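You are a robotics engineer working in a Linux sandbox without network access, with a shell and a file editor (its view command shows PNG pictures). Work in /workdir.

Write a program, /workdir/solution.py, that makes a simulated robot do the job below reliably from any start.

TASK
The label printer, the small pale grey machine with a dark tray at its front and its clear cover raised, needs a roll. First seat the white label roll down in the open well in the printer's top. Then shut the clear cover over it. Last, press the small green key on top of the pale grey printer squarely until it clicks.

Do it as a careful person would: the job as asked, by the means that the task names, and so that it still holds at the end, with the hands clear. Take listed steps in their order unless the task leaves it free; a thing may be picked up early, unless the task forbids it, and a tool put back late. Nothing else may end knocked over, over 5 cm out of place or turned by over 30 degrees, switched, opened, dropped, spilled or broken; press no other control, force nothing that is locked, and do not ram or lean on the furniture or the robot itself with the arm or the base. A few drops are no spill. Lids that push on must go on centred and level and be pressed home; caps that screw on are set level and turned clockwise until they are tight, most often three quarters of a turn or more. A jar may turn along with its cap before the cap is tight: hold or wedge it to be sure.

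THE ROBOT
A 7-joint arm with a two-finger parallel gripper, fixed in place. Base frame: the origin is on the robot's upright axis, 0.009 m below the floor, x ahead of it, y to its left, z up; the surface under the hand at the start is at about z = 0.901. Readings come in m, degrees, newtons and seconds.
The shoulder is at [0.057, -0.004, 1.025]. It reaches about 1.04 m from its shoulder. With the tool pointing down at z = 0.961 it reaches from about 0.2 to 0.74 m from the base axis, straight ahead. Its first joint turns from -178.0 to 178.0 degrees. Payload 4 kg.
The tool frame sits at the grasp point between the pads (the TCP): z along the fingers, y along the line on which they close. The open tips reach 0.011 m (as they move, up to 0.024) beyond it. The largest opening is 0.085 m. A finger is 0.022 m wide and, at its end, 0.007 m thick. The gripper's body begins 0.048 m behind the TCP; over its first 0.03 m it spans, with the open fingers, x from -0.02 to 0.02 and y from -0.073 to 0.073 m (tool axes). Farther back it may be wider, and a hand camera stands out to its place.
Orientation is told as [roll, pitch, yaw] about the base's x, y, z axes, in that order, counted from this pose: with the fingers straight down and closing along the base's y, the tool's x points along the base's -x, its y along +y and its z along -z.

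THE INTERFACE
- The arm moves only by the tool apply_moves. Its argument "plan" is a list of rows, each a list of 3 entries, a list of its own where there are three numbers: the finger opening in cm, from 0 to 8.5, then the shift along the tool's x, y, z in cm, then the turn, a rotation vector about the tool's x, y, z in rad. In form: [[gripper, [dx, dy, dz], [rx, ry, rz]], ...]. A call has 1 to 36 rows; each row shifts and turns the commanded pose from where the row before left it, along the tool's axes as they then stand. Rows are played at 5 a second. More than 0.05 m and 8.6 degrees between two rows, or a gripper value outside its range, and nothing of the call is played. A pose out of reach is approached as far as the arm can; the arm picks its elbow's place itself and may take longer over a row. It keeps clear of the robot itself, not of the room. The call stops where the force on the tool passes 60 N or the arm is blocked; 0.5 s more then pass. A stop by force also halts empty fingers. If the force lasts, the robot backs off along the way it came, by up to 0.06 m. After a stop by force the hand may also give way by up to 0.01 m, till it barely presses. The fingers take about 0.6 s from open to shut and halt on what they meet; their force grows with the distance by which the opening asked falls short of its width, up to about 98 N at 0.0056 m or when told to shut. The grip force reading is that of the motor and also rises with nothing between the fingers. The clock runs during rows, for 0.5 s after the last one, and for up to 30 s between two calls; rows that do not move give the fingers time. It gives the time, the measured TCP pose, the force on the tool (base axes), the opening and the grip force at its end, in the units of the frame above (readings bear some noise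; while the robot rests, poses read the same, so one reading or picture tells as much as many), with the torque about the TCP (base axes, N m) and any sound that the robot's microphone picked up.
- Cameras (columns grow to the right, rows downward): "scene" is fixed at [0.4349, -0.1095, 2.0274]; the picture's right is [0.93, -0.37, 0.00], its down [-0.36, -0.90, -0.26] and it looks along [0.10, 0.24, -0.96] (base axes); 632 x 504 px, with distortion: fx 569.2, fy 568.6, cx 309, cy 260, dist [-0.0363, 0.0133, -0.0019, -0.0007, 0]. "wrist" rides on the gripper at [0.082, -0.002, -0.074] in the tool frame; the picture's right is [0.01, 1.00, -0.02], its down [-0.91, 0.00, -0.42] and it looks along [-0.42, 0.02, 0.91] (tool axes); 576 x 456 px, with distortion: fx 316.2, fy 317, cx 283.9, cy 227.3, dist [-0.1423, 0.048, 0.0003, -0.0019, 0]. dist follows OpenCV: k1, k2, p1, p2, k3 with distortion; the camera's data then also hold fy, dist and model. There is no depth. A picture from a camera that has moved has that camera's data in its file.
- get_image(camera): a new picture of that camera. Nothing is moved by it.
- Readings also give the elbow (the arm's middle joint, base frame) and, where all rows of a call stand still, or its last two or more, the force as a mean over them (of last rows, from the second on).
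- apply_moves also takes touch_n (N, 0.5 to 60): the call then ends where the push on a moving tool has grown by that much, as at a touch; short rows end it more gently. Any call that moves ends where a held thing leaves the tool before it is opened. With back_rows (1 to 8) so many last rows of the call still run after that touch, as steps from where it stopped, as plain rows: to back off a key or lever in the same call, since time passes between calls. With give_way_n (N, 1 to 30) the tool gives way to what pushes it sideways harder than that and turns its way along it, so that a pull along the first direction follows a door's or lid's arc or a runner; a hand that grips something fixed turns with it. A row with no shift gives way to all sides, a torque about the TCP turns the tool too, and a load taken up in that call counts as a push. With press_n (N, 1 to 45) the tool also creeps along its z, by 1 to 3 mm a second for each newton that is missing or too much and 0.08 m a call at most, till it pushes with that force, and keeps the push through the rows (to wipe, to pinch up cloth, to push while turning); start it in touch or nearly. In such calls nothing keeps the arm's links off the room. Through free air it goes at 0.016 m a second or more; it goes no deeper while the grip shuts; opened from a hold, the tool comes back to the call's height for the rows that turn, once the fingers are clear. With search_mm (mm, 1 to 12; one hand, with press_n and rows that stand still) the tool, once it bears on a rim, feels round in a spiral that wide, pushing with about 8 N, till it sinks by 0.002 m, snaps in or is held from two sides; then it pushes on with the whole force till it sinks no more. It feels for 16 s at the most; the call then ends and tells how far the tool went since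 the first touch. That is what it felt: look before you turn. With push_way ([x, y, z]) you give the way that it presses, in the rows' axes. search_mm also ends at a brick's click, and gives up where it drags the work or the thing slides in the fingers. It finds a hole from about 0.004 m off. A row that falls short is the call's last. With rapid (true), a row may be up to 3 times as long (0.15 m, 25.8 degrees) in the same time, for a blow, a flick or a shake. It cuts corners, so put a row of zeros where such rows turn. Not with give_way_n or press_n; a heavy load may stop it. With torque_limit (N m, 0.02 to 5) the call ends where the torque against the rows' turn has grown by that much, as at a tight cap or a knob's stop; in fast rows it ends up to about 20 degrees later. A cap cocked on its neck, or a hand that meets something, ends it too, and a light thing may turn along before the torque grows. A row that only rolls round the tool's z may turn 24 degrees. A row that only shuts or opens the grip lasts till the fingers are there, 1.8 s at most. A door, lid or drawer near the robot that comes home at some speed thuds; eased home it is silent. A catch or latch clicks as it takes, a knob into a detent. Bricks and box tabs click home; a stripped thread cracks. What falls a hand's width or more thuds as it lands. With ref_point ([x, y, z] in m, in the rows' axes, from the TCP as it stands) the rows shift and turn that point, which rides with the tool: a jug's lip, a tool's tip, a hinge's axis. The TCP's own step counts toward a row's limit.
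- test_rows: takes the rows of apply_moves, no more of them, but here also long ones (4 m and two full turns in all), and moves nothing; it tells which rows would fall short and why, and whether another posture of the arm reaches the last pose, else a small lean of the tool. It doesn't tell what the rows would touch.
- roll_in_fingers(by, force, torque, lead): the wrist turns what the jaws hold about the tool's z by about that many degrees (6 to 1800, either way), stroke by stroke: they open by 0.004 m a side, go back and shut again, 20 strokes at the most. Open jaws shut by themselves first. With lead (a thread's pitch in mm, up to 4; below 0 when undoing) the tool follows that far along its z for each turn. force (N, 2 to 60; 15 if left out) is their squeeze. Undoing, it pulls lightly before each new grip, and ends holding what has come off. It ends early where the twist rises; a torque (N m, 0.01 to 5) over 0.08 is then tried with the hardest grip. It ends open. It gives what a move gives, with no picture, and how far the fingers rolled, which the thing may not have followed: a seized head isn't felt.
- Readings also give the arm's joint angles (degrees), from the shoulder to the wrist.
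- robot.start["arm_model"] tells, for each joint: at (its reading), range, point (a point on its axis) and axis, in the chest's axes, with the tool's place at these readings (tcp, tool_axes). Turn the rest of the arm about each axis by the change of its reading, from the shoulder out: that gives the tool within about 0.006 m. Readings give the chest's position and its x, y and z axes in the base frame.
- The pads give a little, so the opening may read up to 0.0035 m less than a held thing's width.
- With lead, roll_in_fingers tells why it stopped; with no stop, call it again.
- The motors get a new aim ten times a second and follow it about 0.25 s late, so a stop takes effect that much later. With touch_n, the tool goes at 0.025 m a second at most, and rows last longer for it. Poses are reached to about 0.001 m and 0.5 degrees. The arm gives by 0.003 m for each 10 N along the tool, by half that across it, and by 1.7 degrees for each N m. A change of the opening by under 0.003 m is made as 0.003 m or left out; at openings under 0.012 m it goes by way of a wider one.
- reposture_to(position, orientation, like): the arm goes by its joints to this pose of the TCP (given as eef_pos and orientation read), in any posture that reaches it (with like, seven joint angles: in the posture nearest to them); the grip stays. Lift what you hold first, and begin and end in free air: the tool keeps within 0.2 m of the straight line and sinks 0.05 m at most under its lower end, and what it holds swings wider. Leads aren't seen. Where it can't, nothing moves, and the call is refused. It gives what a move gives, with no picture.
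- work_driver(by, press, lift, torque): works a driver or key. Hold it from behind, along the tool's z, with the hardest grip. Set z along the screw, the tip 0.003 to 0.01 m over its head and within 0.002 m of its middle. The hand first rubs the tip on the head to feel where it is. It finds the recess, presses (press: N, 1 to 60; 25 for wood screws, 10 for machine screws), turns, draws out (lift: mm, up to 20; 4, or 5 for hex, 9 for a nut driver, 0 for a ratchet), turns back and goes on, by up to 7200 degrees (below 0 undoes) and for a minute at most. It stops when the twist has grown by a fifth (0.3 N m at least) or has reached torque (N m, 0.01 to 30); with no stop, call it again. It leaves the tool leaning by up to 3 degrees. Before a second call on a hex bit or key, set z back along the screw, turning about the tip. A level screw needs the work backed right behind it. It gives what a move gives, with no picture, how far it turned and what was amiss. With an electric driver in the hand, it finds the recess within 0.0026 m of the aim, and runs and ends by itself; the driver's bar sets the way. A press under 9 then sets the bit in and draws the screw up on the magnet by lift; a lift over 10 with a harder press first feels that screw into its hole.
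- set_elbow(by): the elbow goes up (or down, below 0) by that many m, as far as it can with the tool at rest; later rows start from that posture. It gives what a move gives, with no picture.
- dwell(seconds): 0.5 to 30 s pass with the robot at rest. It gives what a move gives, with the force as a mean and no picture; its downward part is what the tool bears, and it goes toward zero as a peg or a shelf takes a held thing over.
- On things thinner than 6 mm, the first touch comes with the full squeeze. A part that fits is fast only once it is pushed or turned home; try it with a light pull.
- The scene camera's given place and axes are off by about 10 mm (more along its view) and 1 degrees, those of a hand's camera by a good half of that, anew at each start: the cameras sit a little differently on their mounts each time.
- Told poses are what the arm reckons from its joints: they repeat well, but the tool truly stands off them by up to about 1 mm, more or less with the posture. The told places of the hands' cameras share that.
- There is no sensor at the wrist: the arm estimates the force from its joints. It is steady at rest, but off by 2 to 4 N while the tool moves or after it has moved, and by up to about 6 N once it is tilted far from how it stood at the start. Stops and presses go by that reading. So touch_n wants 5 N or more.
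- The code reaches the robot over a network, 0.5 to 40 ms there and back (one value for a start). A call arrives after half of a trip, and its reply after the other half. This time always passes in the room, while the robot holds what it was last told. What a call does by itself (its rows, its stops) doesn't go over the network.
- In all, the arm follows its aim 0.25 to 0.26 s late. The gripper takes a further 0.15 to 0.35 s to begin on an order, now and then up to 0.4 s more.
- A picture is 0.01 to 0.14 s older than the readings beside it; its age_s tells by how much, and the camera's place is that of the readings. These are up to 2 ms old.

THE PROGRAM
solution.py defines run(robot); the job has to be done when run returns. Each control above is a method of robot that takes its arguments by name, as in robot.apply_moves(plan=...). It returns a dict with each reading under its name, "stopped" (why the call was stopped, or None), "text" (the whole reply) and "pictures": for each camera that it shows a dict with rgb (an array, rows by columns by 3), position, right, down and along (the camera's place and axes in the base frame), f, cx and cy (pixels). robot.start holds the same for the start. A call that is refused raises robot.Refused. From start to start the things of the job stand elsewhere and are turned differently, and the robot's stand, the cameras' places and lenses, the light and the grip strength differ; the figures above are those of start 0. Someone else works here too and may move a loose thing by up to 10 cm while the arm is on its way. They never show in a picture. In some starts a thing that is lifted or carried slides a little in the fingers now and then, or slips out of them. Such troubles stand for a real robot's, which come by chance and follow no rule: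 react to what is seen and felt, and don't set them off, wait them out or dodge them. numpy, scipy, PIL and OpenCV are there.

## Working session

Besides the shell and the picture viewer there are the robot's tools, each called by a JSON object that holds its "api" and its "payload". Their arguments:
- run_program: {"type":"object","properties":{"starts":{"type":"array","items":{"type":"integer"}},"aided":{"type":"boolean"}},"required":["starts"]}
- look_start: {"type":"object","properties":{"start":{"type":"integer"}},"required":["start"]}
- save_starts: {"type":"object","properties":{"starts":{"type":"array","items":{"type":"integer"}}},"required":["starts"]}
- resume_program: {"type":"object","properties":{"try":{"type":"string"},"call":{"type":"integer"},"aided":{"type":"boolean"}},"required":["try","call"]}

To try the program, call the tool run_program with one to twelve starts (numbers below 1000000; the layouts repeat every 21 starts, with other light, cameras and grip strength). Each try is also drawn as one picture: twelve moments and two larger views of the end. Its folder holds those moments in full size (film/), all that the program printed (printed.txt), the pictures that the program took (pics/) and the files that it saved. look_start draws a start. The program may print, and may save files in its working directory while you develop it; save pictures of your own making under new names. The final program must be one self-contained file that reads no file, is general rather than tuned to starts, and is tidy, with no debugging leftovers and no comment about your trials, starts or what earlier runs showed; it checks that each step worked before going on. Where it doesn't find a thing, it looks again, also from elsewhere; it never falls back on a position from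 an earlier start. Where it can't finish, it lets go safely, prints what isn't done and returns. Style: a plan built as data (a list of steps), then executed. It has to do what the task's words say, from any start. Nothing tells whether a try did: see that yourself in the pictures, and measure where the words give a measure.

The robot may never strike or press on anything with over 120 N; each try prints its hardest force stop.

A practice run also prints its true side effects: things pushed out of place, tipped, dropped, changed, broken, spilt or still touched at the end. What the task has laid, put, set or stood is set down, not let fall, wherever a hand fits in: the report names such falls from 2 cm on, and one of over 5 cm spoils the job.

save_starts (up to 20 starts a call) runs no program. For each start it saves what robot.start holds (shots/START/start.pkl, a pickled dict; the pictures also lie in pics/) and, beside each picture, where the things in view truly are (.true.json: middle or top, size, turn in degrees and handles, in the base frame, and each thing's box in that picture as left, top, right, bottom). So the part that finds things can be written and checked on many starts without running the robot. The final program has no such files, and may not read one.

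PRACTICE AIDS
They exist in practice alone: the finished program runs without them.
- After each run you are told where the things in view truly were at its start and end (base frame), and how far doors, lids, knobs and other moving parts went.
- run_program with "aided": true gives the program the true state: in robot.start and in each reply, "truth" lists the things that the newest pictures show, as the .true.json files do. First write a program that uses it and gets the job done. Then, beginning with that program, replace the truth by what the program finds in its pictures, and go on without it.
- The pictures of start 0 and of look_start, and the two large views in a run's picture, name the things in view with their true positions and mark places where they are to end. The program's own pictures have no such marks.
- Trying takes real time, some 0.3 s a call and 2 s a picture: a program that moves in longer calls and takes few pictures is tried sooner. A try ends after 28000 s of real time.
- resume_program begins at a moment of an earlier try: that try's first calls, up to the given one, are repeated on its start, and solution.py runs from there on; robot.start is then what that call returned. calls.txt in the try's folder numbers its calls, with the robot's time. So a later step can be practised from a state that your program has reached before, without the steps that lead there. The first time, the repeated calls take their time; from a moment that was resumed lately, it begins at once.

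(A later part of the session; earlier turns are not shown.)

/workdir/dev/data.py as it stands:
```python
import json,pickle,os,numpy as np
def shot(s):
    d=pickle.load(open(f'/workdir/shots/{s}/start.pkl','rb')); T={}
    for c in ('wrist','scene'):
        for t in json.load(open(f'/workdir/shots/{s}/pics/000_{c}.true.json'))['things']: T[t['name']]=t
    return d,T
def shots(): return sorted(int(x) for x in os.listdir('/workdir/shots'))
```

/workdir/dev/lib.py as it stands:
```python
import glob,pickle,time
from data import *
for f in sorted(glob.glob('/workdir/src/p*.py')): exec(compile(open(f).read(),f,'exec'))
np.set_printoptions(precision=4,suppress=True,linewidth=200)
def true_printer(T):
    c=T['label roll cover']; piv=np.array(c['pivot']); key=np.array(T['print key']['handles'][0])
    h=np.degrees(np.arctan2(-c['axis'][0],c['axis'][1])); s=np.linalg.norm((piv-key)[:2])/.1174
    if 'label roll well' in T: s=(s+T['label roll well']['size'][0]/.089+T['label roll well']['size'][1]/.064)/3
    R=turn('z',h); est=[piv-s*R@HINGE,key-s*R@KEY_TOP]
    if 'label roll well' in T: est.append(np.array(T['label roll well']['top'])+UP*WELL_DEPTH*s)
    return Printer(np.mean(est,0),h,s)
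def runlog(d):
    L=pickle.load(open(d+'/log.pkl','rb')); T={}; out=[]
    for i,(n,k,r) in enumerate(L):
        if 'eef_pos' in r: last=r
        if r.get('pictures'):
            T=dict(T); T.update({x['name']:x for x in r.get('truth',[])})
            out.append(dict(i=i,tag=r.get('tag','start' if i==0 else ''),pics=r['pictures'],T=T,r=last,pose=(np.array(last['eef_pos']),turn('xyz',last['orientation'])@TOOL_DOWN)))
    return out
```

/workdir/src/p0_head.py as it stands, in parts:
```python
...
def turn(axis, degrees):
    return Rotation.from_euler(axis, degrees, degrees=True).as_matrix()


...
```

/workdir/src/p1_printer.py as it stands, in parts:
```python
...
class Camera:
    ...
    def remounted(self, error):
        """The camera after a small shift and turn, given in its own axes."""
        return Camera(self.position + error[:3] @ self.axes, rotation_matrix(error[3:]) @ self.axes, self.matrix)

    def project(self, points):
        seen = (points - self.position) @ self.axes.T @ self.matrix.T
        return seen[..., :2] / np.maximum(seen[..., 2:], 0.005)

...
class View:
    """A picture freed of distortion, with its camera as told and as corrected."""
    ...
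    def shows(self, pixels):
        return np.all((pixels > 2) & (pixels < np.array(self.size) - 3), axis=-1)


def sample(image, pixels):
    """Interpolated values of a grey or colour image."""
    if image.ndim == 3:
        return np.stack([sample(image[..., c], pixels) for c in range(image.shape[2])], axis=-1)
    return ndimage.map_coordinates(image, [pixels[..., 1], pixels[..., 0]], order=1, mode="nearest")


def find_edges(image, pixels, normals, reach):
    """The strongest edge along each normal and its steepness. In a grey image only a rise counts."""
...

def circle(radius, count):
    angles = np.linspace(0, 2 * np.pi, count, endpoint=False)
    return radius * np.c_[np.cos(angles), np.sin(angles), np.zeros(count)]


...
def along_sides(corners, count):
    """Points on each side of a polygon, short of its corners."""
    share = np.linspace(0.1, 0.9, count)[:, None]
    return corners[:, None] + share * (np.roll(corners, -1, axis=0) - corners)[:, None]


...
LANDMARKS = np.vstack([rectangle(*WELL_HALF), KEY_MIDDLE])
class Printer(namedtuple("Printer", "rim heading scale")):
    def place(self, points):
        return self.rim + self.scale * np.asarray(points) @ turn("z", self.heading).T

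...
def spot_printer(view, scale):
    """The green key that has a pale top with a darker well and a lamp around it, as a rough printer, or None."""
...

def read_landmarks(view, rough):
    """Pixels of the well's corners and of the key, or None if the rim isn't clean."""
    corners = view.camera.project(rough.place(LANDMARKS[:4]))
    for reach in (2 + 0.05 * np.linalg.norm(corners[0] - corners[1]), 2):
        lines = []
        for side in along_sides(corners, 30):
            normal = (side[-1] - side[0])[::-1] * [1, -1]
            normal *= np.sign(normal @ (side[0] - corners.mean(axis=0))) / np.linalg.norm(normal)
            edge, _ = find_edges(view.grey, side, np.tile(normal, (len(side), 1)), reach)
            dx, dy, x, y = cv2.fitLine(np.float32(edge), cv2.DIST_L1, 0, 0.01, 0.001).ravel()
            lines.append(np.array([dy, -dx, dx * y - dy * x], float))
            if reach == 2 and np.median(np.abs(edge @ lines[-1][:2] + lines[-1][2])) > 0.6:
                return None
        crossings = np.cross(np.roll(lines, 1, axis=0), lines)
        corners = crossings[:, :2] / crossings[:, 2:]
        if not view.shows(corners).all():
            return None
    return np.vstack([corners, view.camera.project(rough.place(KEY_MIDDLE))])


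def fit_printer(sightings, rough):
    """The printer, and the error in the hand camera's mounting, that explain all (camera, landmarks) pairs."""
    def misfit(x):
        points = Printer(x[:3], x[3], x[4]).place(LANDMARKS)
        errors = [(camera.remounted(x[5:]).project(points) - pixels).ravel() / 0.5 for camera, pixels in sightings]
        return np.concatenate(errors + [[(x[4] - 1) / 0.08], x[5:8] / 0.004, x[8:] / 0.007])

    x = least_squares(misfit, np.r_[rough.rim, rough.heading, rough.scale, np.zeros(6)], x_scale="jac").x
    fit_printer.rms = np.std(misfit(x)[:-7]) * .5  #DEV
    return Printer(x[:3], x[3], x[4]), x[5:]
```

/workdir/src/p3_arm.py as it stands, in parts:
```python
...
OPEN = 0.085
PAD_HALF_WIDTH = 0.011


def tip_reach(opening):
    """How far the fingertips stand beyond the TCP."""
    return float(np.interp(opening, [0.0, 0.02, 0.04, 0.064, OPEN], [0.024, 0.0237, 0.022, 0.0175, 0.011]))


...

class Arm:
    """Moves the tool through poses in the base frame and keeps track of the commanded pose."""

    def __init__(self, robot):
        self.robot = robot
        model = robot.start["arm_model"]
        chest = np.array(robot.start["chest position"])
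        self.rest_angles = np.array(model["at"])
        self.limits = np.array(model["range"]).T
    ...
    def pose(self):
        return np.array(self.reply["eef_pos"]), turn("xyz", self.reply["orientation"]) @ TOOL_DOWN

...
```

{"api": "run_program", "payload": {"starts": [3,6,12,15,18,19,25,31], "aided": true}}

```text
start 3: the program ran to its end; ended at 99 s after 63 calls; force stops 0; side effects: none; picture: runs/007_start3/film.png
truly, at the start (base frame, m): label roll middle [0.212, -0.316, 0.821], turned 127.0 degrees; label roll well top [0.485, -0.66, 0.835], turned -141.0 degrees; label roll cover middle [0.515, -0.698, 0.93], turned to 90.3 degrees (shut 0.0, open 100.0); print key middle [0.42, -0.633, 0.893], slid to -0.0 (shut 0.0, open 0.003); guest shower gel bottle middle [0.279, -0.434, 0.833], turned -125.0 degrees; wrapped lavender soap middle [0.324, -0.39, 0.817], turned -136.0 degrees; guest shampoo bottle middle [0.264, -0.48, 0.833], turned -137.0 degrees; guest shower gel bottle middle [0.33, -0.487, 0.833], turned -140.0 degrees; door key card middle [0.427, -0.347, 0.796], turned -143.0 degrees; guest shampoo bottle middle [0.295, -0.515, 0.833], turned -145.0 degrees; wrapped lavender soap middle [0.406, -0.429, 0.803], turned -120.0 degrees; door key card middle [0.461, -0.387, 0.796], turned -143.0 degrees; dental kit box middle [0.372, -0.537, 0.804], turned -143.0 degrees
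truly, at the end (base frame, m): label roll middle [0.487, -0.661, 0.861], turned 39.0 degrees; label roll well top [0.485, -0.66, 0.835], turned -141.0 degrees; label roll cover middle [0.485, -0.661, 0.9], turned to -0.0 degrees (shut 0.0, open 100.0); print key middle [0.421, -0.633, 0.893], slid to -0.0 (shut 0.0, open 0.003); guest shower gel bottle middle [0.33, -0.487, 0.833], turned -140.0 degrees; label printer middle [0.456, -0.625, 0.842], turned -141.0 degrees; dental kit box middle [0.372, -0.537, 0.804], turned -143.0 degrees; guest shampoo bottle middle [0.295, -0.515, 0.833], turned -145.0 degrees; guest shampoo bottle middle [0.264, -0.48, 0.833], turned -137.0 degrees; wrapped lavender soap middle [0.406, -0.429, 0.803], turned -120.0 degrees; card write key middle [0.575, -0.541, 0.832], slid to -0.0 (shut 0.0, open 0.003); guest shower gel bottle middle [0.279, -0.434, 0.833], turned -125.0 degrees; wrapped lavender soap middle [0.324, -0.39, 0.817], turned -136.0 degrees; door key card middle [0.51, -0.439, 0.796], turned -146.0 degrees; label printer plug middle [0.565, -0.788, 0.955], turned -141.0 degrees; door key card middle [0.461, -0.387, 0.796], turned -143.0 degrees
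truly, parts that move: label roll cover turns from 0 (shut) to 100 (open) degrees: 90.3 at the start, -0 to 90.4 on the way, -0 at the end; print key slides from 0 (shut) to 3 (open) mm: -0 at the start, -0 to 2.7 on the way, -0 at the end; card write key slides from 0 (shut) to 3 (open) mm: -0 at the start, -0 to -0 on the way, -0 at the end; uv box lid turns from 0 (shut) to 92 (open) degrees: -0 at the start, -0 to -0 on the way, -0 at the end; flat number dial turns from 0 (shut) to 180 (open) degrees: 60 at the start, 60 to 60 on the way, 60 at the end
moved [ 0.212 -0.316  0.821] {'name': 'label roll', 'centre': [0.298, -0.331, 0.822], 'size': [0.058, 0.051, 0.051], 'yaw': -47.0, 'tilt': 163, 'foot_top_z': [0.79, 0.854]}
inh [-0.0091 -0.      0.0273] [-0.0096 -0.0002  0.0277]
[-0.0095 -0.0003  0.0273]
[-0.0091 -0.0002  0.027 ]
touch True
fall 0.005000000000000039 tipdepth 0.007422135853681233
lean 38 False
arc False 0
5.9
press 12 1 0.018837438379430197 [-2.9, 1.4, 1.6]
key 7 11 1 [ 0.0003 -0.0009 -0.0032] [-0.5, -0.4, 2.1]

start 6: the program ran to its end; ended at 94 s after 56 calls; force stops 0; side effects: none; picture: runs/007_start6/film.png
truly, at the start (base frame, m): label roll middle [0.402, -0.097, 0.813], turned -177.0 degrees; label roll well top [0.798, -0.11, 0.827], turned -94.0 degrees; label roll cover middle [0.845, -0.114, 0.921], turned to 89.8 degrees (shut 0.0, open 100.0); print key middle [0.734, -0.139, 0.884], slid to -0.0 (shut 0.0, open 0.003); guest shampoo bottle middle [0.517, -0.148, 0.827], turned -90.0 degrees; guest tray middle [0.54, -0.301, 0.798], turned -93.0 degrees; guest shower gel bottle middle [0.501, -0.086, 0.827], turned -79.0 degrees; guest shampoo bottle middle [0.564, -0.149, 0.827], turned -98.0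 degrees; guest shower gel bottle middle [0.568, -0.105, 0.827], turned -93.0 degrees
truly, at the end (base frame, m): label roll middle [0.795, -0.11, 0.852], turned -94.0 degrees; label roll well top [0.798, -0.11, 0.827], turned -94.0 degrees; label roll cover middle [0.799, -0.11, 0.893], turned to 2.7 degrees (shut 0.0, open 100.0); print key middle [0.735, -0.138, 0.884], slid to -0.0 (shut 0.0, open 0.003); label printer middle [0.753, -0.107, 0.834], turned -94.0 degrees; guest shower gel bottle middle [0.568, -0.105, 0.827], turned -93.0 degrees; dental kit box middle [0.632, -0.108, 0.797], turned -96.0 degrees; guest shampoo bottle middle [0.564, -0.149, 0.827], turned -98.0 degrees; wrapped lavender soap middle [0.582, -0.045, 0.796], turned -93.0 degrees; guest shampoo bottle middle [0.517, -0.148, 0.827], turned -90.0 degrees; card write key middle [0.772, 0.035, 0.824], slid to -0.0 (shut 0.0, open 0.003); guest shower gel bottle middle [0.501, -0.086, 0.827], turned -79.0 degrees; label printer plug middle [0.944, -0.139, 0.946], turned -94.0 degrees; door key card middle [0.658, 0.056, 0.789], turned -93.0 degrees; label printer cord middle [0.884, -0.115, 0.822]; flat number dial middle [0.847, 0.033, 0.829], turned to 60.0 degrees (shut 0.0, open 180.0)
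truly, parts that move: label roll cover turns from 0 (shut) to 100 (open) degrees: 89.8 at the start, 2.6 to 89.8 on the way, 2.7 at the end; print key slides from 0 (shut) to 3 (open) mm: -0 at the start, -0 to 1.4 on the way, -0 at the end; card write key slides from 0 (shut) to 3 (open) mm: -0 at the start, -0 to -0 on the way, -0 at the end; flat number dial turns from 0 (shut) to 180 (open) degrees: 60 at the start, 60 to 60 on the way, 60 at the end; uv box lid turns from 0 (shut) to 92 (open) degrees: -0 at the start, -0 to -0 on the way, -0 at the end
inh [-0.0088 -0.      0.027 ] [-0.0086 -0.0002  0.0266]
[-0.0077 -0.001   0.0266]
[-0.0075 -0.0013  0.0265]
touch True
fall 0.009999999999999967 tipdepth 0.007388543898194877
lean 30 False
arc False 0
3.3
press 12 0 0.023239768691122743 [-0.1, 0.0, -0.9]
press 25 0 0.023103632137237696 [-2.3, 0.3, 0.4]
press 45 0 0.022358073685691388 [-3.4, -0.5, 3.8]
key 0 11 1 [ 0.001   0.0004 -0.002 ] [1.6, 0.0, 1.5]

start 12: the program ran to its end; ended at 83 s after 55 calls; force stops 0; side effects: none; picture: runs/007_start12/film.png
truly, at the start (base frame, m): label roll middle [0.388, -0.095, 0.813], turned 138.0 degrees; label roll well top [0.749, -0.122, 0.827], turned -95.0 degrees; label roll cover middle [0.8, -0.127, 0.92], turned to 96.4 degrees (shut 0.0, open 100.0); print key middle [0.685, -0.149, 0.884], slid to -0.0 (shut 0.0, open 0.003); guest shampoo bottle middle [0.416, -0.178, 0.825], turned -135.0 degrees; guest shower gel bottle middle [0.456, -0.143, 0.825], turned -98.0 degrees; guest shower gel bottle middle [0.519, -0.112, 0.825], turned -94.0 degrees; wrapped lavender soap middle [0.437, -0.02, 0.795], turned -135.0 degrees; guest shampoo bottle middle [0.525, -0.155, 0.825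], turned -93.0 degrees; wrapped lavender soap middle [0.535, -0.053, 0.795], turned 86.0 degrees; door key card middle [0.487, 0.054, 0.789], turned -97.0 degrees; dental kit box middle [0.584, -0.117, 0.797], turned 83.0 degrees
truly, at the end (base frame, m): label roll middle [0.748, -0.122, 0.853], turned 85.0 degrees; label roll cover middle [0.751, -0.123, 0.891], turned to -0.0 degrees (shut 0.0, open 100.0); print key middle [0.687, -0.15, 0.884], slid to -0.0 (shut 0.0, open 0.003); label printer middle [0.706, -0.119, 0.835], turned -95.0 degrees; guest shampoo bottle middle [0.525, -0.155, 0.825], turned -93.0 degrees; guest shower gel bottle middle [0.519, -0.112, 0.825], turned -94.0 degrees; dental kit box middle [0.584, -0.117, 0.797], turned 83.0 degrees; wrapped lavender soap middle [0.535, -0.053, 0.795], turned 86.0 degrees; guest shower gel bottle middle [0.456, -0.143, 0.825], turned -98.0 degrees; card write key middle [0.726, 0.024, 0.824], slid to -0.0 (shut 0.0, open 0.003); label printer plug middle [0.895, -0.154, 0.946], turned -95.0 degrees; door key card middle [0.604, 0.049, 0.789], turned -101.0 degrees; door key card middle [0.547, 0.041, 0.789], turned -91.0 degrees; label printer cord middle [0.836, -0.129, 0.822]; flat number dial middle [0.8, 0.02, 0.829], turned to 60.0 degrees (shut 0.0, open 180.0); wrapped lavender soap middle [0.437, -0.02, 0.795], turned -135.0 degrees
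truly, parts that move: label roll cover turns from 0 (shut) to 100 (open) degrees: 96.4 at the start, -0 to 96.5 on the way, -0 at the end; print key slides from 0 (shut) to 3 (open) mm: -0 at the start, -0 to 2 on the way, -0 at the end; card write key slides from 0 (shut) to 3 (open) mm: -0 at the start, -0 to -0 on the way, -0 at the end; uv box lid turns from 0 (shut) to 92 (open) degrees: -0 at the start, -0 to -0 on the way, -0 at the end; flat number dial turns from 0 (shut) to 180 (open) degrees: 60 at the start, 60 to 60 on the way, 60 at the end
inh [-0.0088 -0.      0.027 ] [-0.0086 -0.0002  0.0267]
[-0.0099 -0.0011  0.0286]
[-0.0107 -0.0003  0.0287]
touch True
fall 0.006999999999999951 tipdepth 0.006929074755204434
lean 30 False
arc False 0
2.6
press 12 1 0.020141301975547064 [0.2, 1.7, 0.5]
key 0 11 1 [ 0.0001 -0.0005 -0.0018] [1.2, 0.9, 2.1]

start 15: the program ran to its end; ended at 90 s after 54 calls; force stops 0; side effects: none; picture: runs/007_start15/film.png
truly, at the start (base frame, m): label roll middle [0.336, -0.015, 0.851], turned 154.0 degrees; label roll well top [0.75, -0.027, 0.866], turned -89.0 degrees; label roll cover middle [0.798, -0.026, 0.964], turned to 88.7 degrees (shut 0.0, open 100.0); print key middle [0.687, -0.062, 0.925], slid to -0.0 (shut 0.0, open 0.003); wrapped lavender soap middle [0.428, 0.018, 0.848], turned -130.0 degrees; door key card middle [0.458, 0.125, 0.826], turned -91.0 degrees; guest shower gel bottle middle [0.404, -0.048, 0.862], turned -58.0 degrees; rechargeable cell middle [0.503, 0.286, 0.849], turned -89.0 degrees; door key card middle [0.515, 0.117, 0.826], turned -84.0 degrees; rechargeable cell middle [0.502, 0.325, 0.849], turned -89.0 degrees; wrapped lavender soap middle [0.521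, 0.034, 0.833], turned -67.0 degrees; guest shower gel bottle middle [0.51, -0.043, 0.862], turned -87.0 degrees; rechargeable cell middle [0.501, 0.363, 0.849], turned -89.0 degrees; guest shampoo bottle middle [0.462, -0.093, 0.862], turned -84.0 degrees; door key card middle [0.575, 0.114, 0.826], turned -86.0 degrees; rechargeable cell middle [0.5, 0.402, 0.849], turned -89.0 degrees
truly, at the end (base frame, m): label roll middle [0.746, -0.028, 0.892], turned 91.0 degrees; label roll cover middle [0.75, -0.027, 0.932], turned to -0.0 degrees (shut 0.0, open 100.0); print key middle [0.687, -0.062, 0.925], slid to -0.0 (shut 0.0, open 0.003); label printer middle [0.703, -0.028, 0.873], turned -89.0 degrees; guest shower gel bottle middle [0.51, -0.043, 0.862], turned -87.0 degrees; dental kit box middle [0.578, -0.041, 0.835], turned -91.0 degrees; guest shampoo bottle middle [0.522, -0.095, 0.862], turned -83.0 degrees; wrapped lavender soap middle [0.521, 0.034, 0.833], turned -67.0 degrees; card write key middle [0.709, 0.122, 0.862], slid to -0.0 (shut 0.0, open 0.003); guest shampoo bottle middle [0.462, -0.093, 0.862], turned -84.0 degrees; door key card middle [0.575, 0.114, 0.826], turned -86.0 degrees; label printer plug middle [0.904, -0.043, 0.989], turned -89.0 degrees; wrapped lavender soap middle [0.428, 0.018, 0.848], turned -130.0 degrees; door key card middle [0.515, 0.117, 0.826], turned -84.0 degrees; flat number dial middle [0.786, 0.126, 0.867], turned to 60.0 degrees (shut 0.0, open 180.0); guest shower gel bottle middle [0.404, -0.048, 0.862], turned -58.0 degrees
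truly, parts that move: label roll cover turns from 0 (shut) to 100 (open) degrees: 88.7 at the start, -0 to 88.7 on the way, -0 at the end; print key slides from 0 (shut) to 3 (open) mm: -0 at the start, -0 to 2.7 on the way, -0 at the end; card write key slides from 0 (shut) to 3 (open) mm: -0 at the start, -0 to -0 on the way, -0 at the end; uv box lid turns from 0 (shut) to 92 (open) degrees: -0 at the start, -0 to -0 on the way, -0 at the end; flat number dial turns from 0 (shut) to 180 (open) degrees: 60 at the start, 60 to 60 on the way, 60 at the end
inh [-0.0093 -0.      0.0273] [-0.0081 -0.0008  0.0282]
[-0.0093  0.0003  0.0281]
[-0.0085  0.0003  0.0274]
touch True
fall 0.008000000000000042 tipdepth 0.007267987040120882
lean 30 False
arc False 0
2.6
press 12 1 0.020598501357932206 [-3.1, 0.8, 0.1]
key 0 11 1 [ 0.001  -0.0008 -0.0024] [-1.1, -0.5, 0.5]

start 18: the program ran to its end; ended at 88 s after 54 calls; force stops 0; side effects: none; picture: runs/007_start18/film.png
truly, at the start (base frame, m): label roll middle [0.398, 0.016, 0.91], turned 126.0 degrees; label roll cover middle [0.854, -0.056, 1.03], turned to 96.5 degrees (shut 0.0, open 100.0); print key middle [0.725, -0.079, 0.99], slid to -0.0 (shut 0.0, open 0.003); guest shampoo bottle middle [0.428, -0.069, 0.924], turned -145.0 degrees; guest shower gel bottle middle [0.487, -0.028, 0.924], turned -97.0 degrees; guest shampoo bottle middle [0.511, -0.093, 0.924], turned -103.0 degrees; guest shower gel bottle middle [0.54, -0.035, 0.924], turned -95.0 degrees; wrapped lavender soap middle [0.49, 0.072, 0.891], turned -55.0 degrees; wrapped lavender soap middle [0.558, 0.031, 0.891], turned -95.0 degrees; dental kit box middle [0.612, -0.041, 0.893], turned -98.0 degrees;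 door key card middle [0.507, 0.151, 0.883], turned -98.0 degrees; guest tray middle [0.517, -0.25, 0.894], turned -96.0 degrees; door key card middle [0.579, 0.145, 0.883], turned -93.0 degrees
truly, at the end (base frame, m): label roll middle [0.795, -0.048, 0.955], turned 84.0 degrees; label roll cover middle [0.797, -0.05, 0.998], turned to -0.0 degrees (shut 0.0, open 100.0); print key middle [0.725, -0.079, 0.99], slid to -0.0 (shut 0.0, open 0.003); label printer middle [0.747, -0.045, 0.934], turned -96.0 degrees; dental kit box middle [0.612, -0.041, 0.893], turned -98.0 degrees; guest shower gel bottle middle [0.54, -0.035, 0.924], turned -95.0 degrees; guest shampoo bottle middle [0.511, -0.093, 0.924], turned -103.0 degrees; wrapped lavender soap middle [0.558, 0.031, 0.891], turned -95.0 degrees; guest shower gel bottle middle [0.487, -0.028, 0.924], turned -97.0 degrees; card write key middle [0.774, 0.114, 0.923], slid to -0.0 (shut 0.0, open 0.003); label printer plug middle [0.959, -0.088, 1.059], turned -96.0 degrees; door key card middle [0.651, 0.129, 0.883], turned -92.0 degrees; label printer cord middle [0.893, -0.058, 0.921]; flat number dial middle [0.857, 0.108, 0.928], turned to 60.0 degrees (shut 0.0, open 180.0); guest shampoo bottle middle [0.428, -0.069, 0.924], turned -145.0 degrees; wrapped lavender soap middle [0.49, 0.072, 0.891], turned -55.0 degrees
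truly, parts that move: label roll cover turns from 0 (shut) to 100 (open) degrees: 96.5 at the start, -0 to 96.6 on the way, -0 at the end; print key slides from 0 (shut) to 3 (open) mm: -0 at the start, -0 to 2.6 on the way, -0 at the end; card write key slides from 0 (shut) to 3 (open) mm: -0 at the start, -0 to -0 on the way, -0 at the end; flat number dial turns from 0 (shut) to 180 (open) degrees: 60 at the start, 60 to 60 on the way, 60 at the end; uv box lid turns from 0 (shut) to 92 (open) degrees: -0 at the start, -0 to -0 on the way, -0 at the end
inh [-0.0103 -0.      0.0283] [-0.0108 -0.0003  0.0281]
[-0.0108 -0.0001  0.0276]
[-0.0107 -0.0001  0.0282]
touch True
fall 0.00600000000000004 tipdepth 0.009493654464398649
lean 40 False
arc False 0
9.1
press 12 0 0.020203920741510516 [-3.9, 2.1, 1.9]
press 25 1 0.017393408712339197 [-5.0, 2.5, 4.1]
key 4 11 1 [ 0.0004  0.     -0.0034] [-0.1, 1.0, 2.9]

start 19: the program ran to its end; ended at 90 s after 56 calls; force stops 1, the hardest at 60 N; side effects: none; picture: runs/007_start19/film.png
truly, at the start (base frame, m): label roll middle [0.372, 0.01, 0.849], turned 115.0 degrees; label roll well top [0.78, 0.013, 0.864], turned -88.0 degrees; label roll cover middle [0.828, 0.015, 0.961], turned to 88.0 degrees (shut 0.0, open 100.0); print key middle [0.718, -0.023, 0.923], slid to -0.0 (shut 0.0, open 0.003); guest shampoo bottle middle [0.448, -0.061, 0.863], turned -54.0 degrees; guest tray middle [0.55, -0.205, 0.834], turned -88.0 degrees; guest shampoo bottle middle [0.544, -0.051, 0.863], turned -92.0 degrees; guest shower gel bottle middle [0.475, -0.003, 0.863], turned -108.0 degrees; remote's power button middle [0.531, -0.419, 0.842], slid to -0.0 (shut 0.0, open 0.001); guest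 shower gel bottle middle [0.543, -0.005, 0.863], turned -87.0 degrees; remote's mode button middle [0.548, -0.412, 0.842], slid to -0.0 (shut 0.0, open 0.001); air conditioner remote middle [0.538, -0.416, 0.832], turned -68.0 degrees; remote's fan button middle [0.544, -0.451, 0.842], slid to -0.0 (shut 0.0, open 0.001); flat one key fob middle [0.594, -0.405, 0.827], turned to 0.0 degrees (shut -100.0, open 100.0); remote's timer button middle [0.55, -0.467, 0.842], slid to -0.0 (shut 0.0, open 0.001); flat two key fob middle [0.634, -0.404, 0.827], turned to 0.0 degrees (shut -100.0, open 100.0)
truly, at the end (base frame, m): label roll middle [0.777, 0.012, 0.89], turned 92.0 degrees; label roll cover middle [0.781, 0.013, 0.93], turned to -0.0 degrees (shut 0.0, open 100.0); print key middle [0.718, -0.023, 0.923], slid to -0.0 (shut 0.0, open 0.003); label printer middle [0.734, 0.011, 0.871], turned -88.0 degrees; label printer plug middle [0.934, -0.001, 0.986], turned -88.0 degrees; dental kit box middle [0.61, -0.002, 0.833], turned -90.0 degrees; guest shower gel bottle middle [0.543, -0.005, 0.863], turned -87.0 degrees; guest shampoo bottle middle [0.544, -0.051, 0.863], turned -92.0 degrees; card write key middle [0.739, 0.16, 0.861], slid to -0.0 (shut 0.0, open 0.003); label printer cord middle [0.87, 0.017, 0.859]; wrapped lavender soap middle [0.552, 0.057, 0.831], turned -87.0 degrees; flat number dial middle [0.815, 0.166, 0.865], turned to 60.0 degrees (shut 0.0, open 180.0); guest shower gel bottle middle [0.475, -0.003, 0.863], turned -108.0 degrees; door key card middle [0.615, 0.168, 0.824], turned -84.0 degrees; uv box lid middle [0.817, -0.235, 0.902], turned to -0.0 degrees (shut 0.0, open 92.0); key card coder plug middle [0.927, 0.21, 0.986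], turned -88.0 degrees
truly, parts that move: label roll cover turns from 0 (shut) to 100 (open) degrees: 88 at the start, -0 to 88 on the way, -0 at the end; print key slides from 0 (shut) to 3 (open) mm: -0 at the start, -0 to 1.9 on the way, -0 at the end; remote's power button slides from 0 (shut) to 1 (open) mm: -0 at the start, -0 to -0 on the way, -0 at the end; remote's mode button slides from 0 (shut) to 1 (open) mm: -0 at the start, -0 to -0 on the way, -0 at the end; remote's fan button slides from 0 (shut) to 1 (open) mm: -0 at the start, -0 to -0 on the way, -0 at the end; flat one key fob turns from -100 (shut) to 100 (open) degrees: 0 at the start, 0 to 0 on the way, 0 at the end; remote's timer button slides from 0 (shut) to 1 (open) mm: -0 at the start, -0 to -0 on the way, -0 at the end; flat two key fob turns from -100 (shut) to 100 (open) degrees: 0 at the start, 0 to 0 on the way, 0 at the end
inh [-0.0093 -0.      0.0275] [-0.0093  0.0005  0.0273]
[-0.0099 -0.0006  0.0275]
[-0.0095  0.0001  0.0273]
touch True
fall 0.008000000000000035 tipdepth 0.007420338900850032
lean 30 False
arc False 0
3.0
press 12 0 0.02312898659459474 [-1.8, 3.5, 3.5]
press 25 0 0.02313365328707776 [-2.7, 1.2, 7.3]
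press 45 1 0.01949188070006277 [-3.9, 1.7, 2.3]
key 0 11 1 [ 0.0004  0.0003 -0.0021] [0.4, -1.2, 5.0]

start 25: the program ran to its end; ended at 93 s after 56 calls; force stops 0; side effects: none; picture: runs/007_start25/film.png
truly, at the start (base frame, m): label roll middle [0.333, -0.047, 0.93], turned -162.0 degrees; label roll well top [0.762, -0.081, 0.946], turned -97.0 degrees; label roll cover middle [0.823, -0.088, 1.051], turned to 100.0 degrees (shut 0.0, open 100.0); print key middle [0.689, -0.109, 1.011], slid to -0.0 (shut 0.0, open 0.003); guest shampoo bottle middle [0.43, -0.114, 0.947], turned -82.0 degrees; guest shower gel bottle middle [0.449, -0.055, 0.947], turned -98.0 degrees; guest shampoo bottle middle [0.495, -0.111, 0.947], turned -101.0 degrees; guest shower gel bottle middle [0.502, -0.062, 0.947], turned -95.0 degrees; guest tray middle [0.486, -0.288, 0.913], turned -49.0 degrees; wrapped lavender soap middle [0.451, 0.049, 0.91], turned -108.0 degrees; wrapped lavender soap middle [0.522, 0.005, 0.91], turned -95.0 degrees; dental kit box middle [0.575, -0.069, 0.913], turned -99.0 degrees; door key card middle [0.471, 0.127, 0.903], turned -99.0 degrees; door key card middle [0.535, 0.124, 0.903], turned -96.0 degrees
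truly, at the end (base frame, m): label roll middle [0.761, -0.081, 0.976], turned -97.0 degrees; label roll cover middle [0.763, -0.081, 1.019], turned to -0.0 degrees (shut 0.0, open 100.0); print key middle [0.689, -0.109, 1.011], slid to -0.0 (shut 0.0, open 0.003); label printer middle [0.712, -0.075, 0.955], turned -97.0 degrees; dental kit box middle [0.575, -0.069, 0.913], turned -99.0 degrees; guest shower gel bottle middle [0.502, -0.062, 0.947], turned -95.0 degrees; guest shampoo bottle middle [0.495, -0.111, 0.947], turned -101.0 degrees; card write key middle [0.741, 0.086, 0.943], slid to -0.0 (shut 0.0, open 0.003); wrapped lavender soap middle [0.522, 0.005, 0.91], turned -95.0 degrees; label printer plug middle [0.926, -0.121, 1.081], turned -97.0 degrees; door key card middle [0.612, 0.098, 0.903], turned -93.0 degrees; flat number dial middle [0.825, 0.079, 0.948], turned to 60.0 degrees (shut 0.0, open 180.0); label printer cord middle [0.86, -0.09, 0.941]; door key card middle [0.535, 0.124, 0.903], turned -96.0 degrees; wrapped lavender soap middle [0.451, 0.049, 0.91], turned -108.0 degrees; key card coder middle [0.795, 0.137, 0.92], turned -97.0 degrees
truly, parts that move: label roll cover turns from 0 (shut) to 100 (open) degrees: 100 at the start, -0 to 100 on the way, -0 at the end; print key slides from 0 (shut) to 3 (open) mm: -0 at the start, -0 to 3.2 on the way, -0 at the end; card write key slides from 0 (shut) to 3 (open) mm: -0 at the start, -0 to -0 on the way, -0 at the end; flat number dial turns from 0 (shut) to 180 (open) degrees: 60 at the start, 60 to 60 on the way, 60 at the end; uv box lid turns from 0 (shut) to 92 (open) degrees: -0 at the start, -0 to -0 on the way, -0 at the end
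inh [-0.0106 -0.      0.0284] [-0.0101 -0.0001  0.0292]
[-0.0099 -0.0004  0.0316]
[-0.0115 -0.0002  0.0353]
touch True
fall -0.0009999999999999037 tipdepth 0.009128977186374065
lean 36 False
arc False 0
5.8
press 12 0 0.022444665074107473 [-4.5, -0.3, 1.9]
press 25 0 0.021181085733366935 [-4.1, 0.9, 2.1]
press 45 1 0.01670473933363114 [-5.2, 1.6, 2.5]
key 0 11 1 [-0.0003  0.0004 -0.0027] [0.3, 0.7, 1.8]

start 31: the program ran to its end; ended at 88 s after 55 calls; force stops 0; side effects: none; picture: runs/007_start31/film.png
truly, at the start (base frame, m): label roll middle [0.405, 0.053, 0.856], turned -57.0 degrees; label roll well top [0.813, 0.05, 0.87], turned -86.0 degrees; label roll cover middle [0.862, 0.053, 0.968], turned to 90.5 degrees (shut 0.0, open 100.0); print key middle [0.751, 0.012, 0.929], slid to -0.0 (shut 0.0, open 0.003); wrapped lavender soap middle [0.498, 0.096, 0.852], turned -118.0 degrees; guest shower gel bottle middle [0.497, 0.02, 0.866], turned -74.0 degrees; door key card middle [0.515, 0.187, 0.83], turned -88.0 degrees; guest shampoo bottle middle [0.513, -0.031, 0.866], turned -88.0 degrees; guest shower gel bottle middle [0.557, 0.018, 0.866], turned -86.0 degrees; wrapped lavender soap middle [0.581, 0.086, 0.837], turned -85.0 degrees; door key card middle [0.586, 0.179, 0.83], turned -85.0 degrees; rechargeable cell middle [0.553, 0.35, 0.854], turned -86.0 degrees; guest shampoo bottle middle [0.576, -0.032, 0.866], turned -96.0 degrees; rechargeable cell middle [0.55, 0.389, 0.854], turned -86.0 degrees; door key card middle [0.642, 0.181, 0.83], turned -90.0 degrees
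truly, at the end (base frame, m): label roll middle [0.812, 0.05, 0.897], turned -86.0 degrees; label roll cover middle [0.813, 0.05, 0.937], turned to -0.0 degrees (shut 0.0, open 100.0); print key middle [0.752, 0.012, 0.929], slid to -0.0 (shut 0.0, open 0.003); label printer middle [0.766, 0.046, 0.878], turned -86.0 degrees; dental kit box middle [0.642, 0.028, 0.839], turned -88.0 degrees; label printer plug middle [0.968, 0.041, 0.993], turned -86.0 degrees; guest shampoo bottle middle [0.576, -0.032, 0.866], turned -96.0 degrees; guest shower gel bottle middle [0.557, 0.018, 0.866], turned -86.0 degrees; card write key middle [0.766, 0.196, 0.867], slid to -0.0 (shut 0.0, open 0.003); wrapped lavender soap middle [0.581, 0.086, 0.837], turned -85.0 degrees; label printer cord middle [0.902, 0.057, 0.865]; guest shampoo bottle middle [0.513, -0.031, 0.866], turned -88.0 degrees; door key card middle [0.642, 0.181, 0.83], turned -90.0 degrees; flat number dial middle [0.842, 0.204, 0.872], turned to 60.0 degrees (shut 0.0, open 180.0); guest shower gel bottle middle [0.497, 0.02, 0.866], turned -74.0 degrees; door key card middle [0.586, 0.179, 0.83], turned -85.0 degrees
truly, parts that move: label roll cover turns from 0 (shut) to 100 (open) degrees: 90.5 at the start, -0 to 90.5 on the way, -0 at the end; print key slides from 0 (shut) to 3 (open) mm: -0 at the start, -0 to 2.9 on the way, -0 at the end; card write key slides from 0 (shut) to 3 (open) mm: -0 at the start, -0 to -0 on the way, -0 at the end; flat number dial turns from 0 (shut) to 180 (open) degrees: 60 at the start, 60 to 60 on the way, 60 at the end; uv box lid turns from 0 (shut) to 92 (open) degrees: -0 at the start, -0 to -0 on the way, -0 at the end
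inh [-0.0093 -0.      0.0273] [-0.0097  0.0006  0.0274]
[-0.0082  0.0002  0.0269]
[-0.0089  0.0001  0.0272]
touch True
fall 0.006999999999999985 tipdepth 0.009301156701172597
lean 36 False
arc False 0
9.4
press 12 0 0.019556629448111287 [-2.5, 0.5, 2.8]
press 25 1 0.016362092808417116 [-3.4, -0.7, 3.0]
key 3 11 1 [ 0.0008 -0.0005 -0.0053] [0.7, -1.1, 1.9]
```

```bash
cd /workdir; for s in 6 19; do sed -n '39,53p' runs/007_start$s/trace.txt | cut -c1-170; echo; done; cat > dev/t6.py <<'E'
from lib import *
ims=[]
for d,tag in (('runs/007_start6','c0'),('runs/007_start6','shut'),('runs/007_start6','key'),('runs/007_start31','c0'),('runs/007_start31','shut'),('runs/007_start31','key')):
    e=[e for e in runlog(d) if e['tag']==tag][0]; ims.append(e['pics']['wrist']['rgb'][90:])
cv2.imwrite('pics/a.png',np.vstack([np.hstack(ims[:3]),np.hstack(ims[3:])])[...,::-1])
E
python3 dev/t6.py
```

```text
39 apply 6 t55.5 [0.8746, -0.1161, 0.9776] [-0.1, 30.0, 176.0] F[2.0, -0.5, 0.5] w0.0 [-12  58 -10  34   7  59   3] []
40 apply 21 t61.9 [0.7575, -0.1075, 0.9312] [-0.1, 29.9, 176.0] F[1.3, -0.1, -1.0] w0.0 [-16  41 -11  77   7  33   1] []
41 get_image wrist
42 apply 34 t64.7 [0.7569, -0.1074, 0.9279] [0.0, 30.4, 176.0] F[-0.1, 0.0, -0.9] w0.0 [-16  41 -10  78   7  32   1] ['stopped in row 11: the force on the tool changed by
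43 apply 34 t68.2 [0.757, -0.1074, 0.9278] [0.2, 29.9, 176.1] F[-2.3, 0.3, 0.4] w0.0 [-16  41 -10  77   7  32   1] ['stopped in row 15: the force on the tool changed by a
44 apply 34 t73.9 [0.7565, -0.1081, 0.9271] [0.1, 30.6, 176.0] F[-3.4, -0.5, 3.8] w0.0 [-16  41 -10  78   7  31   1] ['stopped in row 26: the force on the tool changed by
45 apply 2 t74.8 [0.758, -0.1077, 0.9853] [-0.1, 29.9, 175.9] F[1.1, 0.0, -2.8] w0.0 [-16  38 -11  72   6  41   2] []
46 apply 2 t76.5 [0.758, -0.1076, 0.9852] [-0.1, 29.9, 175.9] F[0.9, 0.0, -2.8] w0.0851 [-16  38 -11  72   6  41   2] []
47 apply 2 t77.5 [0.691, -0.102, 0.985] [0.2, 34.7, 176.1] F[0.7, 0.0, -0.9] w0.0851 [-19  28 -12  93   5  25   2] []
48 get_image wrist
49 apply 2 t79.2 [0.6918, -0.1021, 0.9845] [0.0, 34.4, 176.0] F[1.5, -0.5, -0.8] w0.0 [-20  28 -12  92   5  26   2] []
50 apply 16 t83.0 [0.7347, -0.1384, 0.9174] [-0.6, 0.2, -94.1] F[1.4, -1.5, -0.8] w0.0 [-16  66 -28  22  25  95  92] []
51 get_image wrist
52 apply 36 t87.5 [0.735, -0.1386, 0.909] [-0.2, 0.1, -94.2] F[1.6, 0.0, 1.5] w0.0 [-17  65 -28  25  25  92  91] ['heard: click', 'stopped in row 19: the force on the too
53 apply 3 t88.6 [0.7039, -0.1372, 0.9589] [-0.2, 0.2, -93.7] F[1.4, -0.7, -1.4] w0.0 [-19  58 -28  34  23  92  90] []

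39 apply 7 t51.8 [0.8596, 0.0155, 1.0183] [-0.4, 29.8, -178.5] F[-0.7, 5.2, 1.3] w0.0 [  9  53  28  38 -28  63  11] []
40 apply 21 t58.3 [0.7387, 0.0114, 0.9704] [-0.4, 29.8, -178.5] F[-1.6, 1.2, 2.9] w0.0 [ 15  36  25  81 -27  38  21] []
41 get_image wrist
42 apply 34 t61.0 [0.7377, 0.0116, 0.9671] [-0.5, 30.3, -178.5] F[-1.8, 3.5, 3.5] w0.0 [ 15  36  24  82 -27  37  21] ['stopped in row 11: the force on the tool changed by
43 apply 34 t64.7 [0.7379, 0.0115, 0.9671] [-0.4, 30.4, -178.4] F[-2.7, 1.2, 7.3] w0.0 [ 14  36  24  82 -27  36  21] ['stopped in row 16: the force on the tool changed by
44 apply 34 t69.7 [0.7368, 0.0114, 0.9637] [-0.3, 31.1, -178.2] F[-3.9, 1.7, 2.3] w0.0 [ 14  35  23  84 -27  34  22] ['heard: click', 'stops so far: 1, the hardest at 60 
45 apply 2 t70.6 [0.7378, 0.012, 1.0219] [-0.3, 31.2, -178.2] F[0.1, 2.4, 1.0] w0.0 [ 15  32  26  77 -24  43  18] ['stops so far: 1, the hardest at 60 N']
46 apply 2 t72.3 [0.7378, 0.0114, 1.0223] [-0.3, 31.2, -178.2] F[0.3, 1.4, 0.5] w0.0851 [ 15  32  26  77 -24  43  18] ['stops so far: 1, the hardest at 60 N']
47 apply 2 t73.4 [0.697, 0.0054, 1.0228] [0.2, 35.2, -178.0] F[-0.5, 1.5, 2.2] w0.0851 [ 16  25  24  91 -24  32  21] ['stops so far: 1, the hardest at 60 N']
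48 get_image wrist
49 apply 2 t75.3 [0.6972, 0.0053, 1.0232] [0.2, 35.2, -178.0] F[-0.6, 1.5, 2.3] w0.0 [ 16  25  24  91 -24  32  21] ['stops so far: 1, the hardest at 60 N']
50 apply 16 t79.0 [0.7187, -0.0227, 0.9581] [0.1, -0.1, -88.2] F[-0.6, 1.6, 0.4] w0.0 [ 0 55  6 35 -5 90 96] ['stops so far: 1, the hardest at 60 N']
51 get_image wrist
52 apply 36 t83.4 [0.7184, -0.0227, 0.9479] [0.4, -0.1, -88.3] F[0.4, -1.2, 5.0] w0.0 [ 0 54  6 38 -5 88 96] ['heard: click', 'stops so far: 1, the hardest at 60 N', 'sto
53 apply 3 t84.5 [0.6883, -0.0236, 0.9986] [-0.1, 0.0, -88.2] F[1.9, -2.0, 1.3] w0.0 [ 0 48  6 41 -4 91 96] ['stops so far: 1, the hardest at 60 N']
```

View /workdir/pics/a.png

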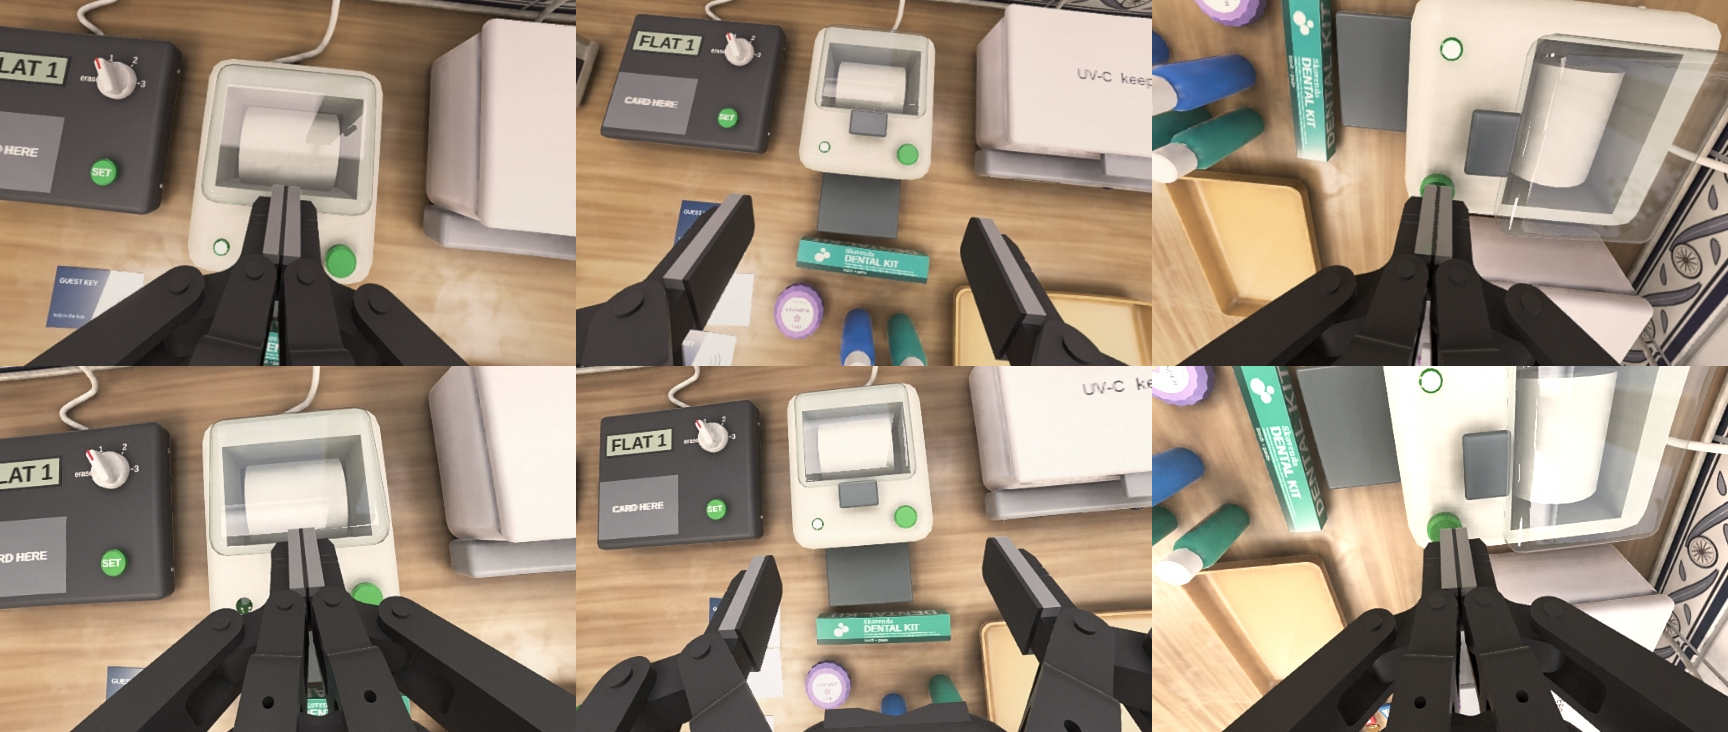

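```bash
cd /workdir; python3 - <<'E'
s=open('src/p1_printer.py').read()
a=s.index("def read_landmarks")
s=s[:a]+'''def read_landmarks(view, rough):
    """Pixels of the well's corners and of the key, or None if the rim isn't clean."""
    pixels = view.camera.project(rough.place(LANDMARKS))
    corners, middle = pixels[:4], pixels[:4].mean(axis=0)
    level = np.median(sample(view.grey, middle + 1.12 * (along_sides(corners, 8) - middle)))
    passes = [(np.maximum(view.grey, 0.85 * level), 2 + 0.04 * np.linalg.norm(corners[0] - corners[1])),
              (view.grey, 1.5)]
    for image, reach in passes:
        lines = [find_line(image, side, middle, reach) for side in along_sides(corners, 30)]
        if any(line is None for line in lines):
            return None
        crossings = np.cross(np.roll(lines, 1, axis=0), lines)
        corners = crossings[:, :2] / crossings[:, 2:]
    return np.vstack([corners, pixels[4]]) if view.shows(corners).all() else None


def read_pads(view, grey, pose):
    """Edges of the open pads' dark faces, as (points in the base frame, line in the picture) pairs."""
    tip = tip_reach(OPEN)
    edges = np.array([[[PAD_HALF_WIDTH, OPEN / 2 + PAD_RUBBER, tip - 0.026], [PAD_HALF_WIDTH, OPEN / 2 + PAD_RUBBER, tip - 0.005]],
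                      [[0.006, OPEN / 2, tip], [-0.006, OPEN / 2, tip]],
                      [[-PAD_HALF_WIDTH, OPEN / 2, tip - 0.005], [-PAD_HALF_WIDTH, OPEN / 2, tip - 0.022]]])
    shifts = np.mgrid[-45:46, -45:46].reshape(2, -1).T
    found = []
    for side in (-1, 1):
        ends = pose[0] + (edges * [1, side, 1]) @ pose[1].T
        pixels = view.told.project(np.linspace(ends[:, 0], ends[:, 1], 20, axis=1))
        middle = pixels.mean(axis=(0, 1))
        normals = np.array([outward_normal(edge, middle) for edge in pixels])[:, None]
        moved = pixels + shifts[:, None, None]
        rise = np.log((sample(grey, moved + 3 * normals) + 10) / (sample(grey, moved - 3 * normals) + 10))
        shift = shifts[np.minimum(rise, 0.5).sum(axis=(1, 2)).argmax()]
        for points, edge in zip(ends, pixels + shift):
            line = find_line(grey, edge[view.shows(edge)], middle + shift, 4)
            if line is not None:
                found.append((points, line))
    return found


def fit_printer(views, landmarks, pads, rough):
    """The printer, and the error in the hand camera's mounting, that explain the views and the pads in the first."""
    def misfit(x):
        points = Printer(x[:3], x[3], x[4]).place(LANDMARKS)
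        cameras = [view.told.remounted(x[5:]) for view in views]
        errors = [(camera.project(points) - pixels).ravel() / 0.6 for camera, pixels in zip(cameras, landmarks)]
        errors += [(cameras[0].project(ends) @ line[:2] + line[2]) / 0.4 for ends, line in pads]
        return np.concatenate(errors + [[(x[4] - 1) / 0.08], x[5:8] / 0.004, x[8:] / 0.008])

    fit = least_squares(misfit, np.r_[rough.rim, rough.heading, rough.scale, np.zeros(6)], x_scale="jac")
    fit_printer.fun = fit.fun  #DEV
    return Printer(fit.x[:3], *fit.x[3:5]), fit.x[5:], np.abs(fit.fun).max()


'''
s=s.replace('''def circle(radius''','''def outward_normal(pixels, inside):
    normal = (pixels[-1] - pixels[0])[::-1] * [1, -1]
    return normal * np.sign(normal @ (pixels[0] - inside)) / np.linalg.norm(normal)


def find_line(grey, pixels, inside, reach):
    """The straight border of a dark patch near a row of pixels, as a homogeneous line, or None."""
    if len(pixels) < 10:
        return None
    edge, steepness = find_edges(grey, pixels, np.tile(outward_normal(pixels, inside), (len(pixels), 1)), reach)
    dx, dy, x, y = cv2.fitLine(np.float32(edge), cv2.DIST_L1, 0, 0.01, 0.001).ravel().astype(float)
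    line = np.array([dy, -dx, dx * y - dy * x])
    return line if np.median(np.abs(edge @ line[:2] + line[2])) < 0.6 and np.median(steepness) > 2 else None


def circle(radius''')
open('src/p1_printer.py','w').write(s)
s=open('src/p3_arm.py').read()
a=s.index("OPEN = "); b=s.index("class Arm")
blk=s[a:b].replace("PAD_HALF_WIDTH = 0.011\n","PAD_HALF_WIDTH = 0.011\nPAD_RUBBER = 0.001\n")
open('src/p3_arm.py','w').write(s[:a]+s[b:])
open('src/p0_head.py','a').write("# ---------------------------------------------------------------- the hand\n\n"+blk)
E
cat > dev/t7.py <<'E'
from lib import *
import sys
E=[];F=[]
for d in sorted(sum([glob.glob('runs/'+a+'*') for a in sys.argv[1:]],[])):
    V=[];M=[];poses=[]
    for e in runlog(d):
        if e['tag'] in('far','p0','p1','p2','p3'):
            P=true_printer(e['T']); v=View(e['pics']['wrist']); p=spot_printer(v,1.)
            lm=p and read_landmarks(v,p)
            if lm is None: print(d,e['tag'],p,'fail'); continue
            V.append(v);M.append(lm);poses.append(e['pose']); pp=p
    pads=read_pads(V[0],np.mean([v.grey for v in V],0),poses[0])
    f,m,w=fit_printer(V,M,pads,pp)
    E.append(np.r_[turn('z',-P.heading)@(f.rim-P.rim)*1e3,f.heading-P.heading,f.scale-P.scale])
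    if len(pads)==6: F.append(fit_printer.fun[-19:-7]*.4)
    print(d[5:],len(pads),np.round(E[-1],3),np.round(m*1e3,1),round(w,2))
    pickle.dump((tuple(f),m),open(d+'/cal.pkl','wb'))
print(np.mean(E,0),np.std(E,0),np.mean(F,0),np.std(F,0),sep='\n')
E
python3 dev/t7.py 006 007
```

```text
006_start11 6 [-1.05   0.341  1.069 -0.017 -0.007] [-0.1  3.1  1.1  6.1 -5.9 -1.1] 1.36
006_start17 6 [ 0.004  0.59   0.735  0.023 -0.009] [-2.3 -1.2  0.1  0.8 -5.  -8.2] 2.0
006_start5 6 [-1.283 -0.464  2.723  0.324 -0.018] [  3.5   4.3   5.4   1.  -16.3  -5.4] 2.04
006_start9 6 [-0.711 -0.424 -1.682 -0.155 -0.003] [-3.2  1.6 -6.3 -1.4 -5.6  5.6] 1.57
007_start12 6 [-0.803 -0.295  2.297 -0.079 -0.011] [ 0.5  2.8  0.1  6.1 -1.8 -3.3] 1.66
007_start15 6 [-0.601 -0.441  2.1    0.321 -0.009] [-2.   4.8 -6.9 -5.3 -6.9  5.1] 1.94
007_start18 6 [-0.225 -0.624 -1.348 -0.109 -0.003] [ 1.7  3.4  6.2 -2.5 -6.1 -8.2] 1.91
007_start19 6 [-0.401  0.471  1.765  0.081 -0.009] [ 1.3 -2.1  1.3  4.9 12.8  0.4] 1.6
007_start25 6 [-1.333 -0.586  1.732 -0.035 -0.009] [-2.5 -0.7 -4.8 -5.5  2.3 -1. ] 1.65
007_start3 6 [ 1.661  0.429 -3.434  0.101  0.008] [-3.4  1.6  7.6  5.5 -5.3  7.3] 1.91
007_start31 6 [-1.364  0.207 -1.994 -0.103 -0.011] [-1.2  2.1 -6.1  7.8 -3.3 -2.4] 1.81
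007_start6 6 [-2.919 -1.088  4.188 -0.005 -0.023] [-3.8 -3.8  7.3 -7.2 -5.8  3.3] 1.83
[-0.7519 -0.1572  0.6793  0.029  -0.0087]
[1.0247 0.5172 2.1854 0.1499 0.0071]
[-0.3678 -0.409  -0.0098 -0.1118  0.3311  0.5328 -0.4406 -0.3756  0.0272 -0.0602  0.3687  0.5699]
[0.193  0.1261 0.1813 0.1683 0.1216 0.1388 0.0995 0.1479 0.111  0.1521 0.1363 0.1362]
```

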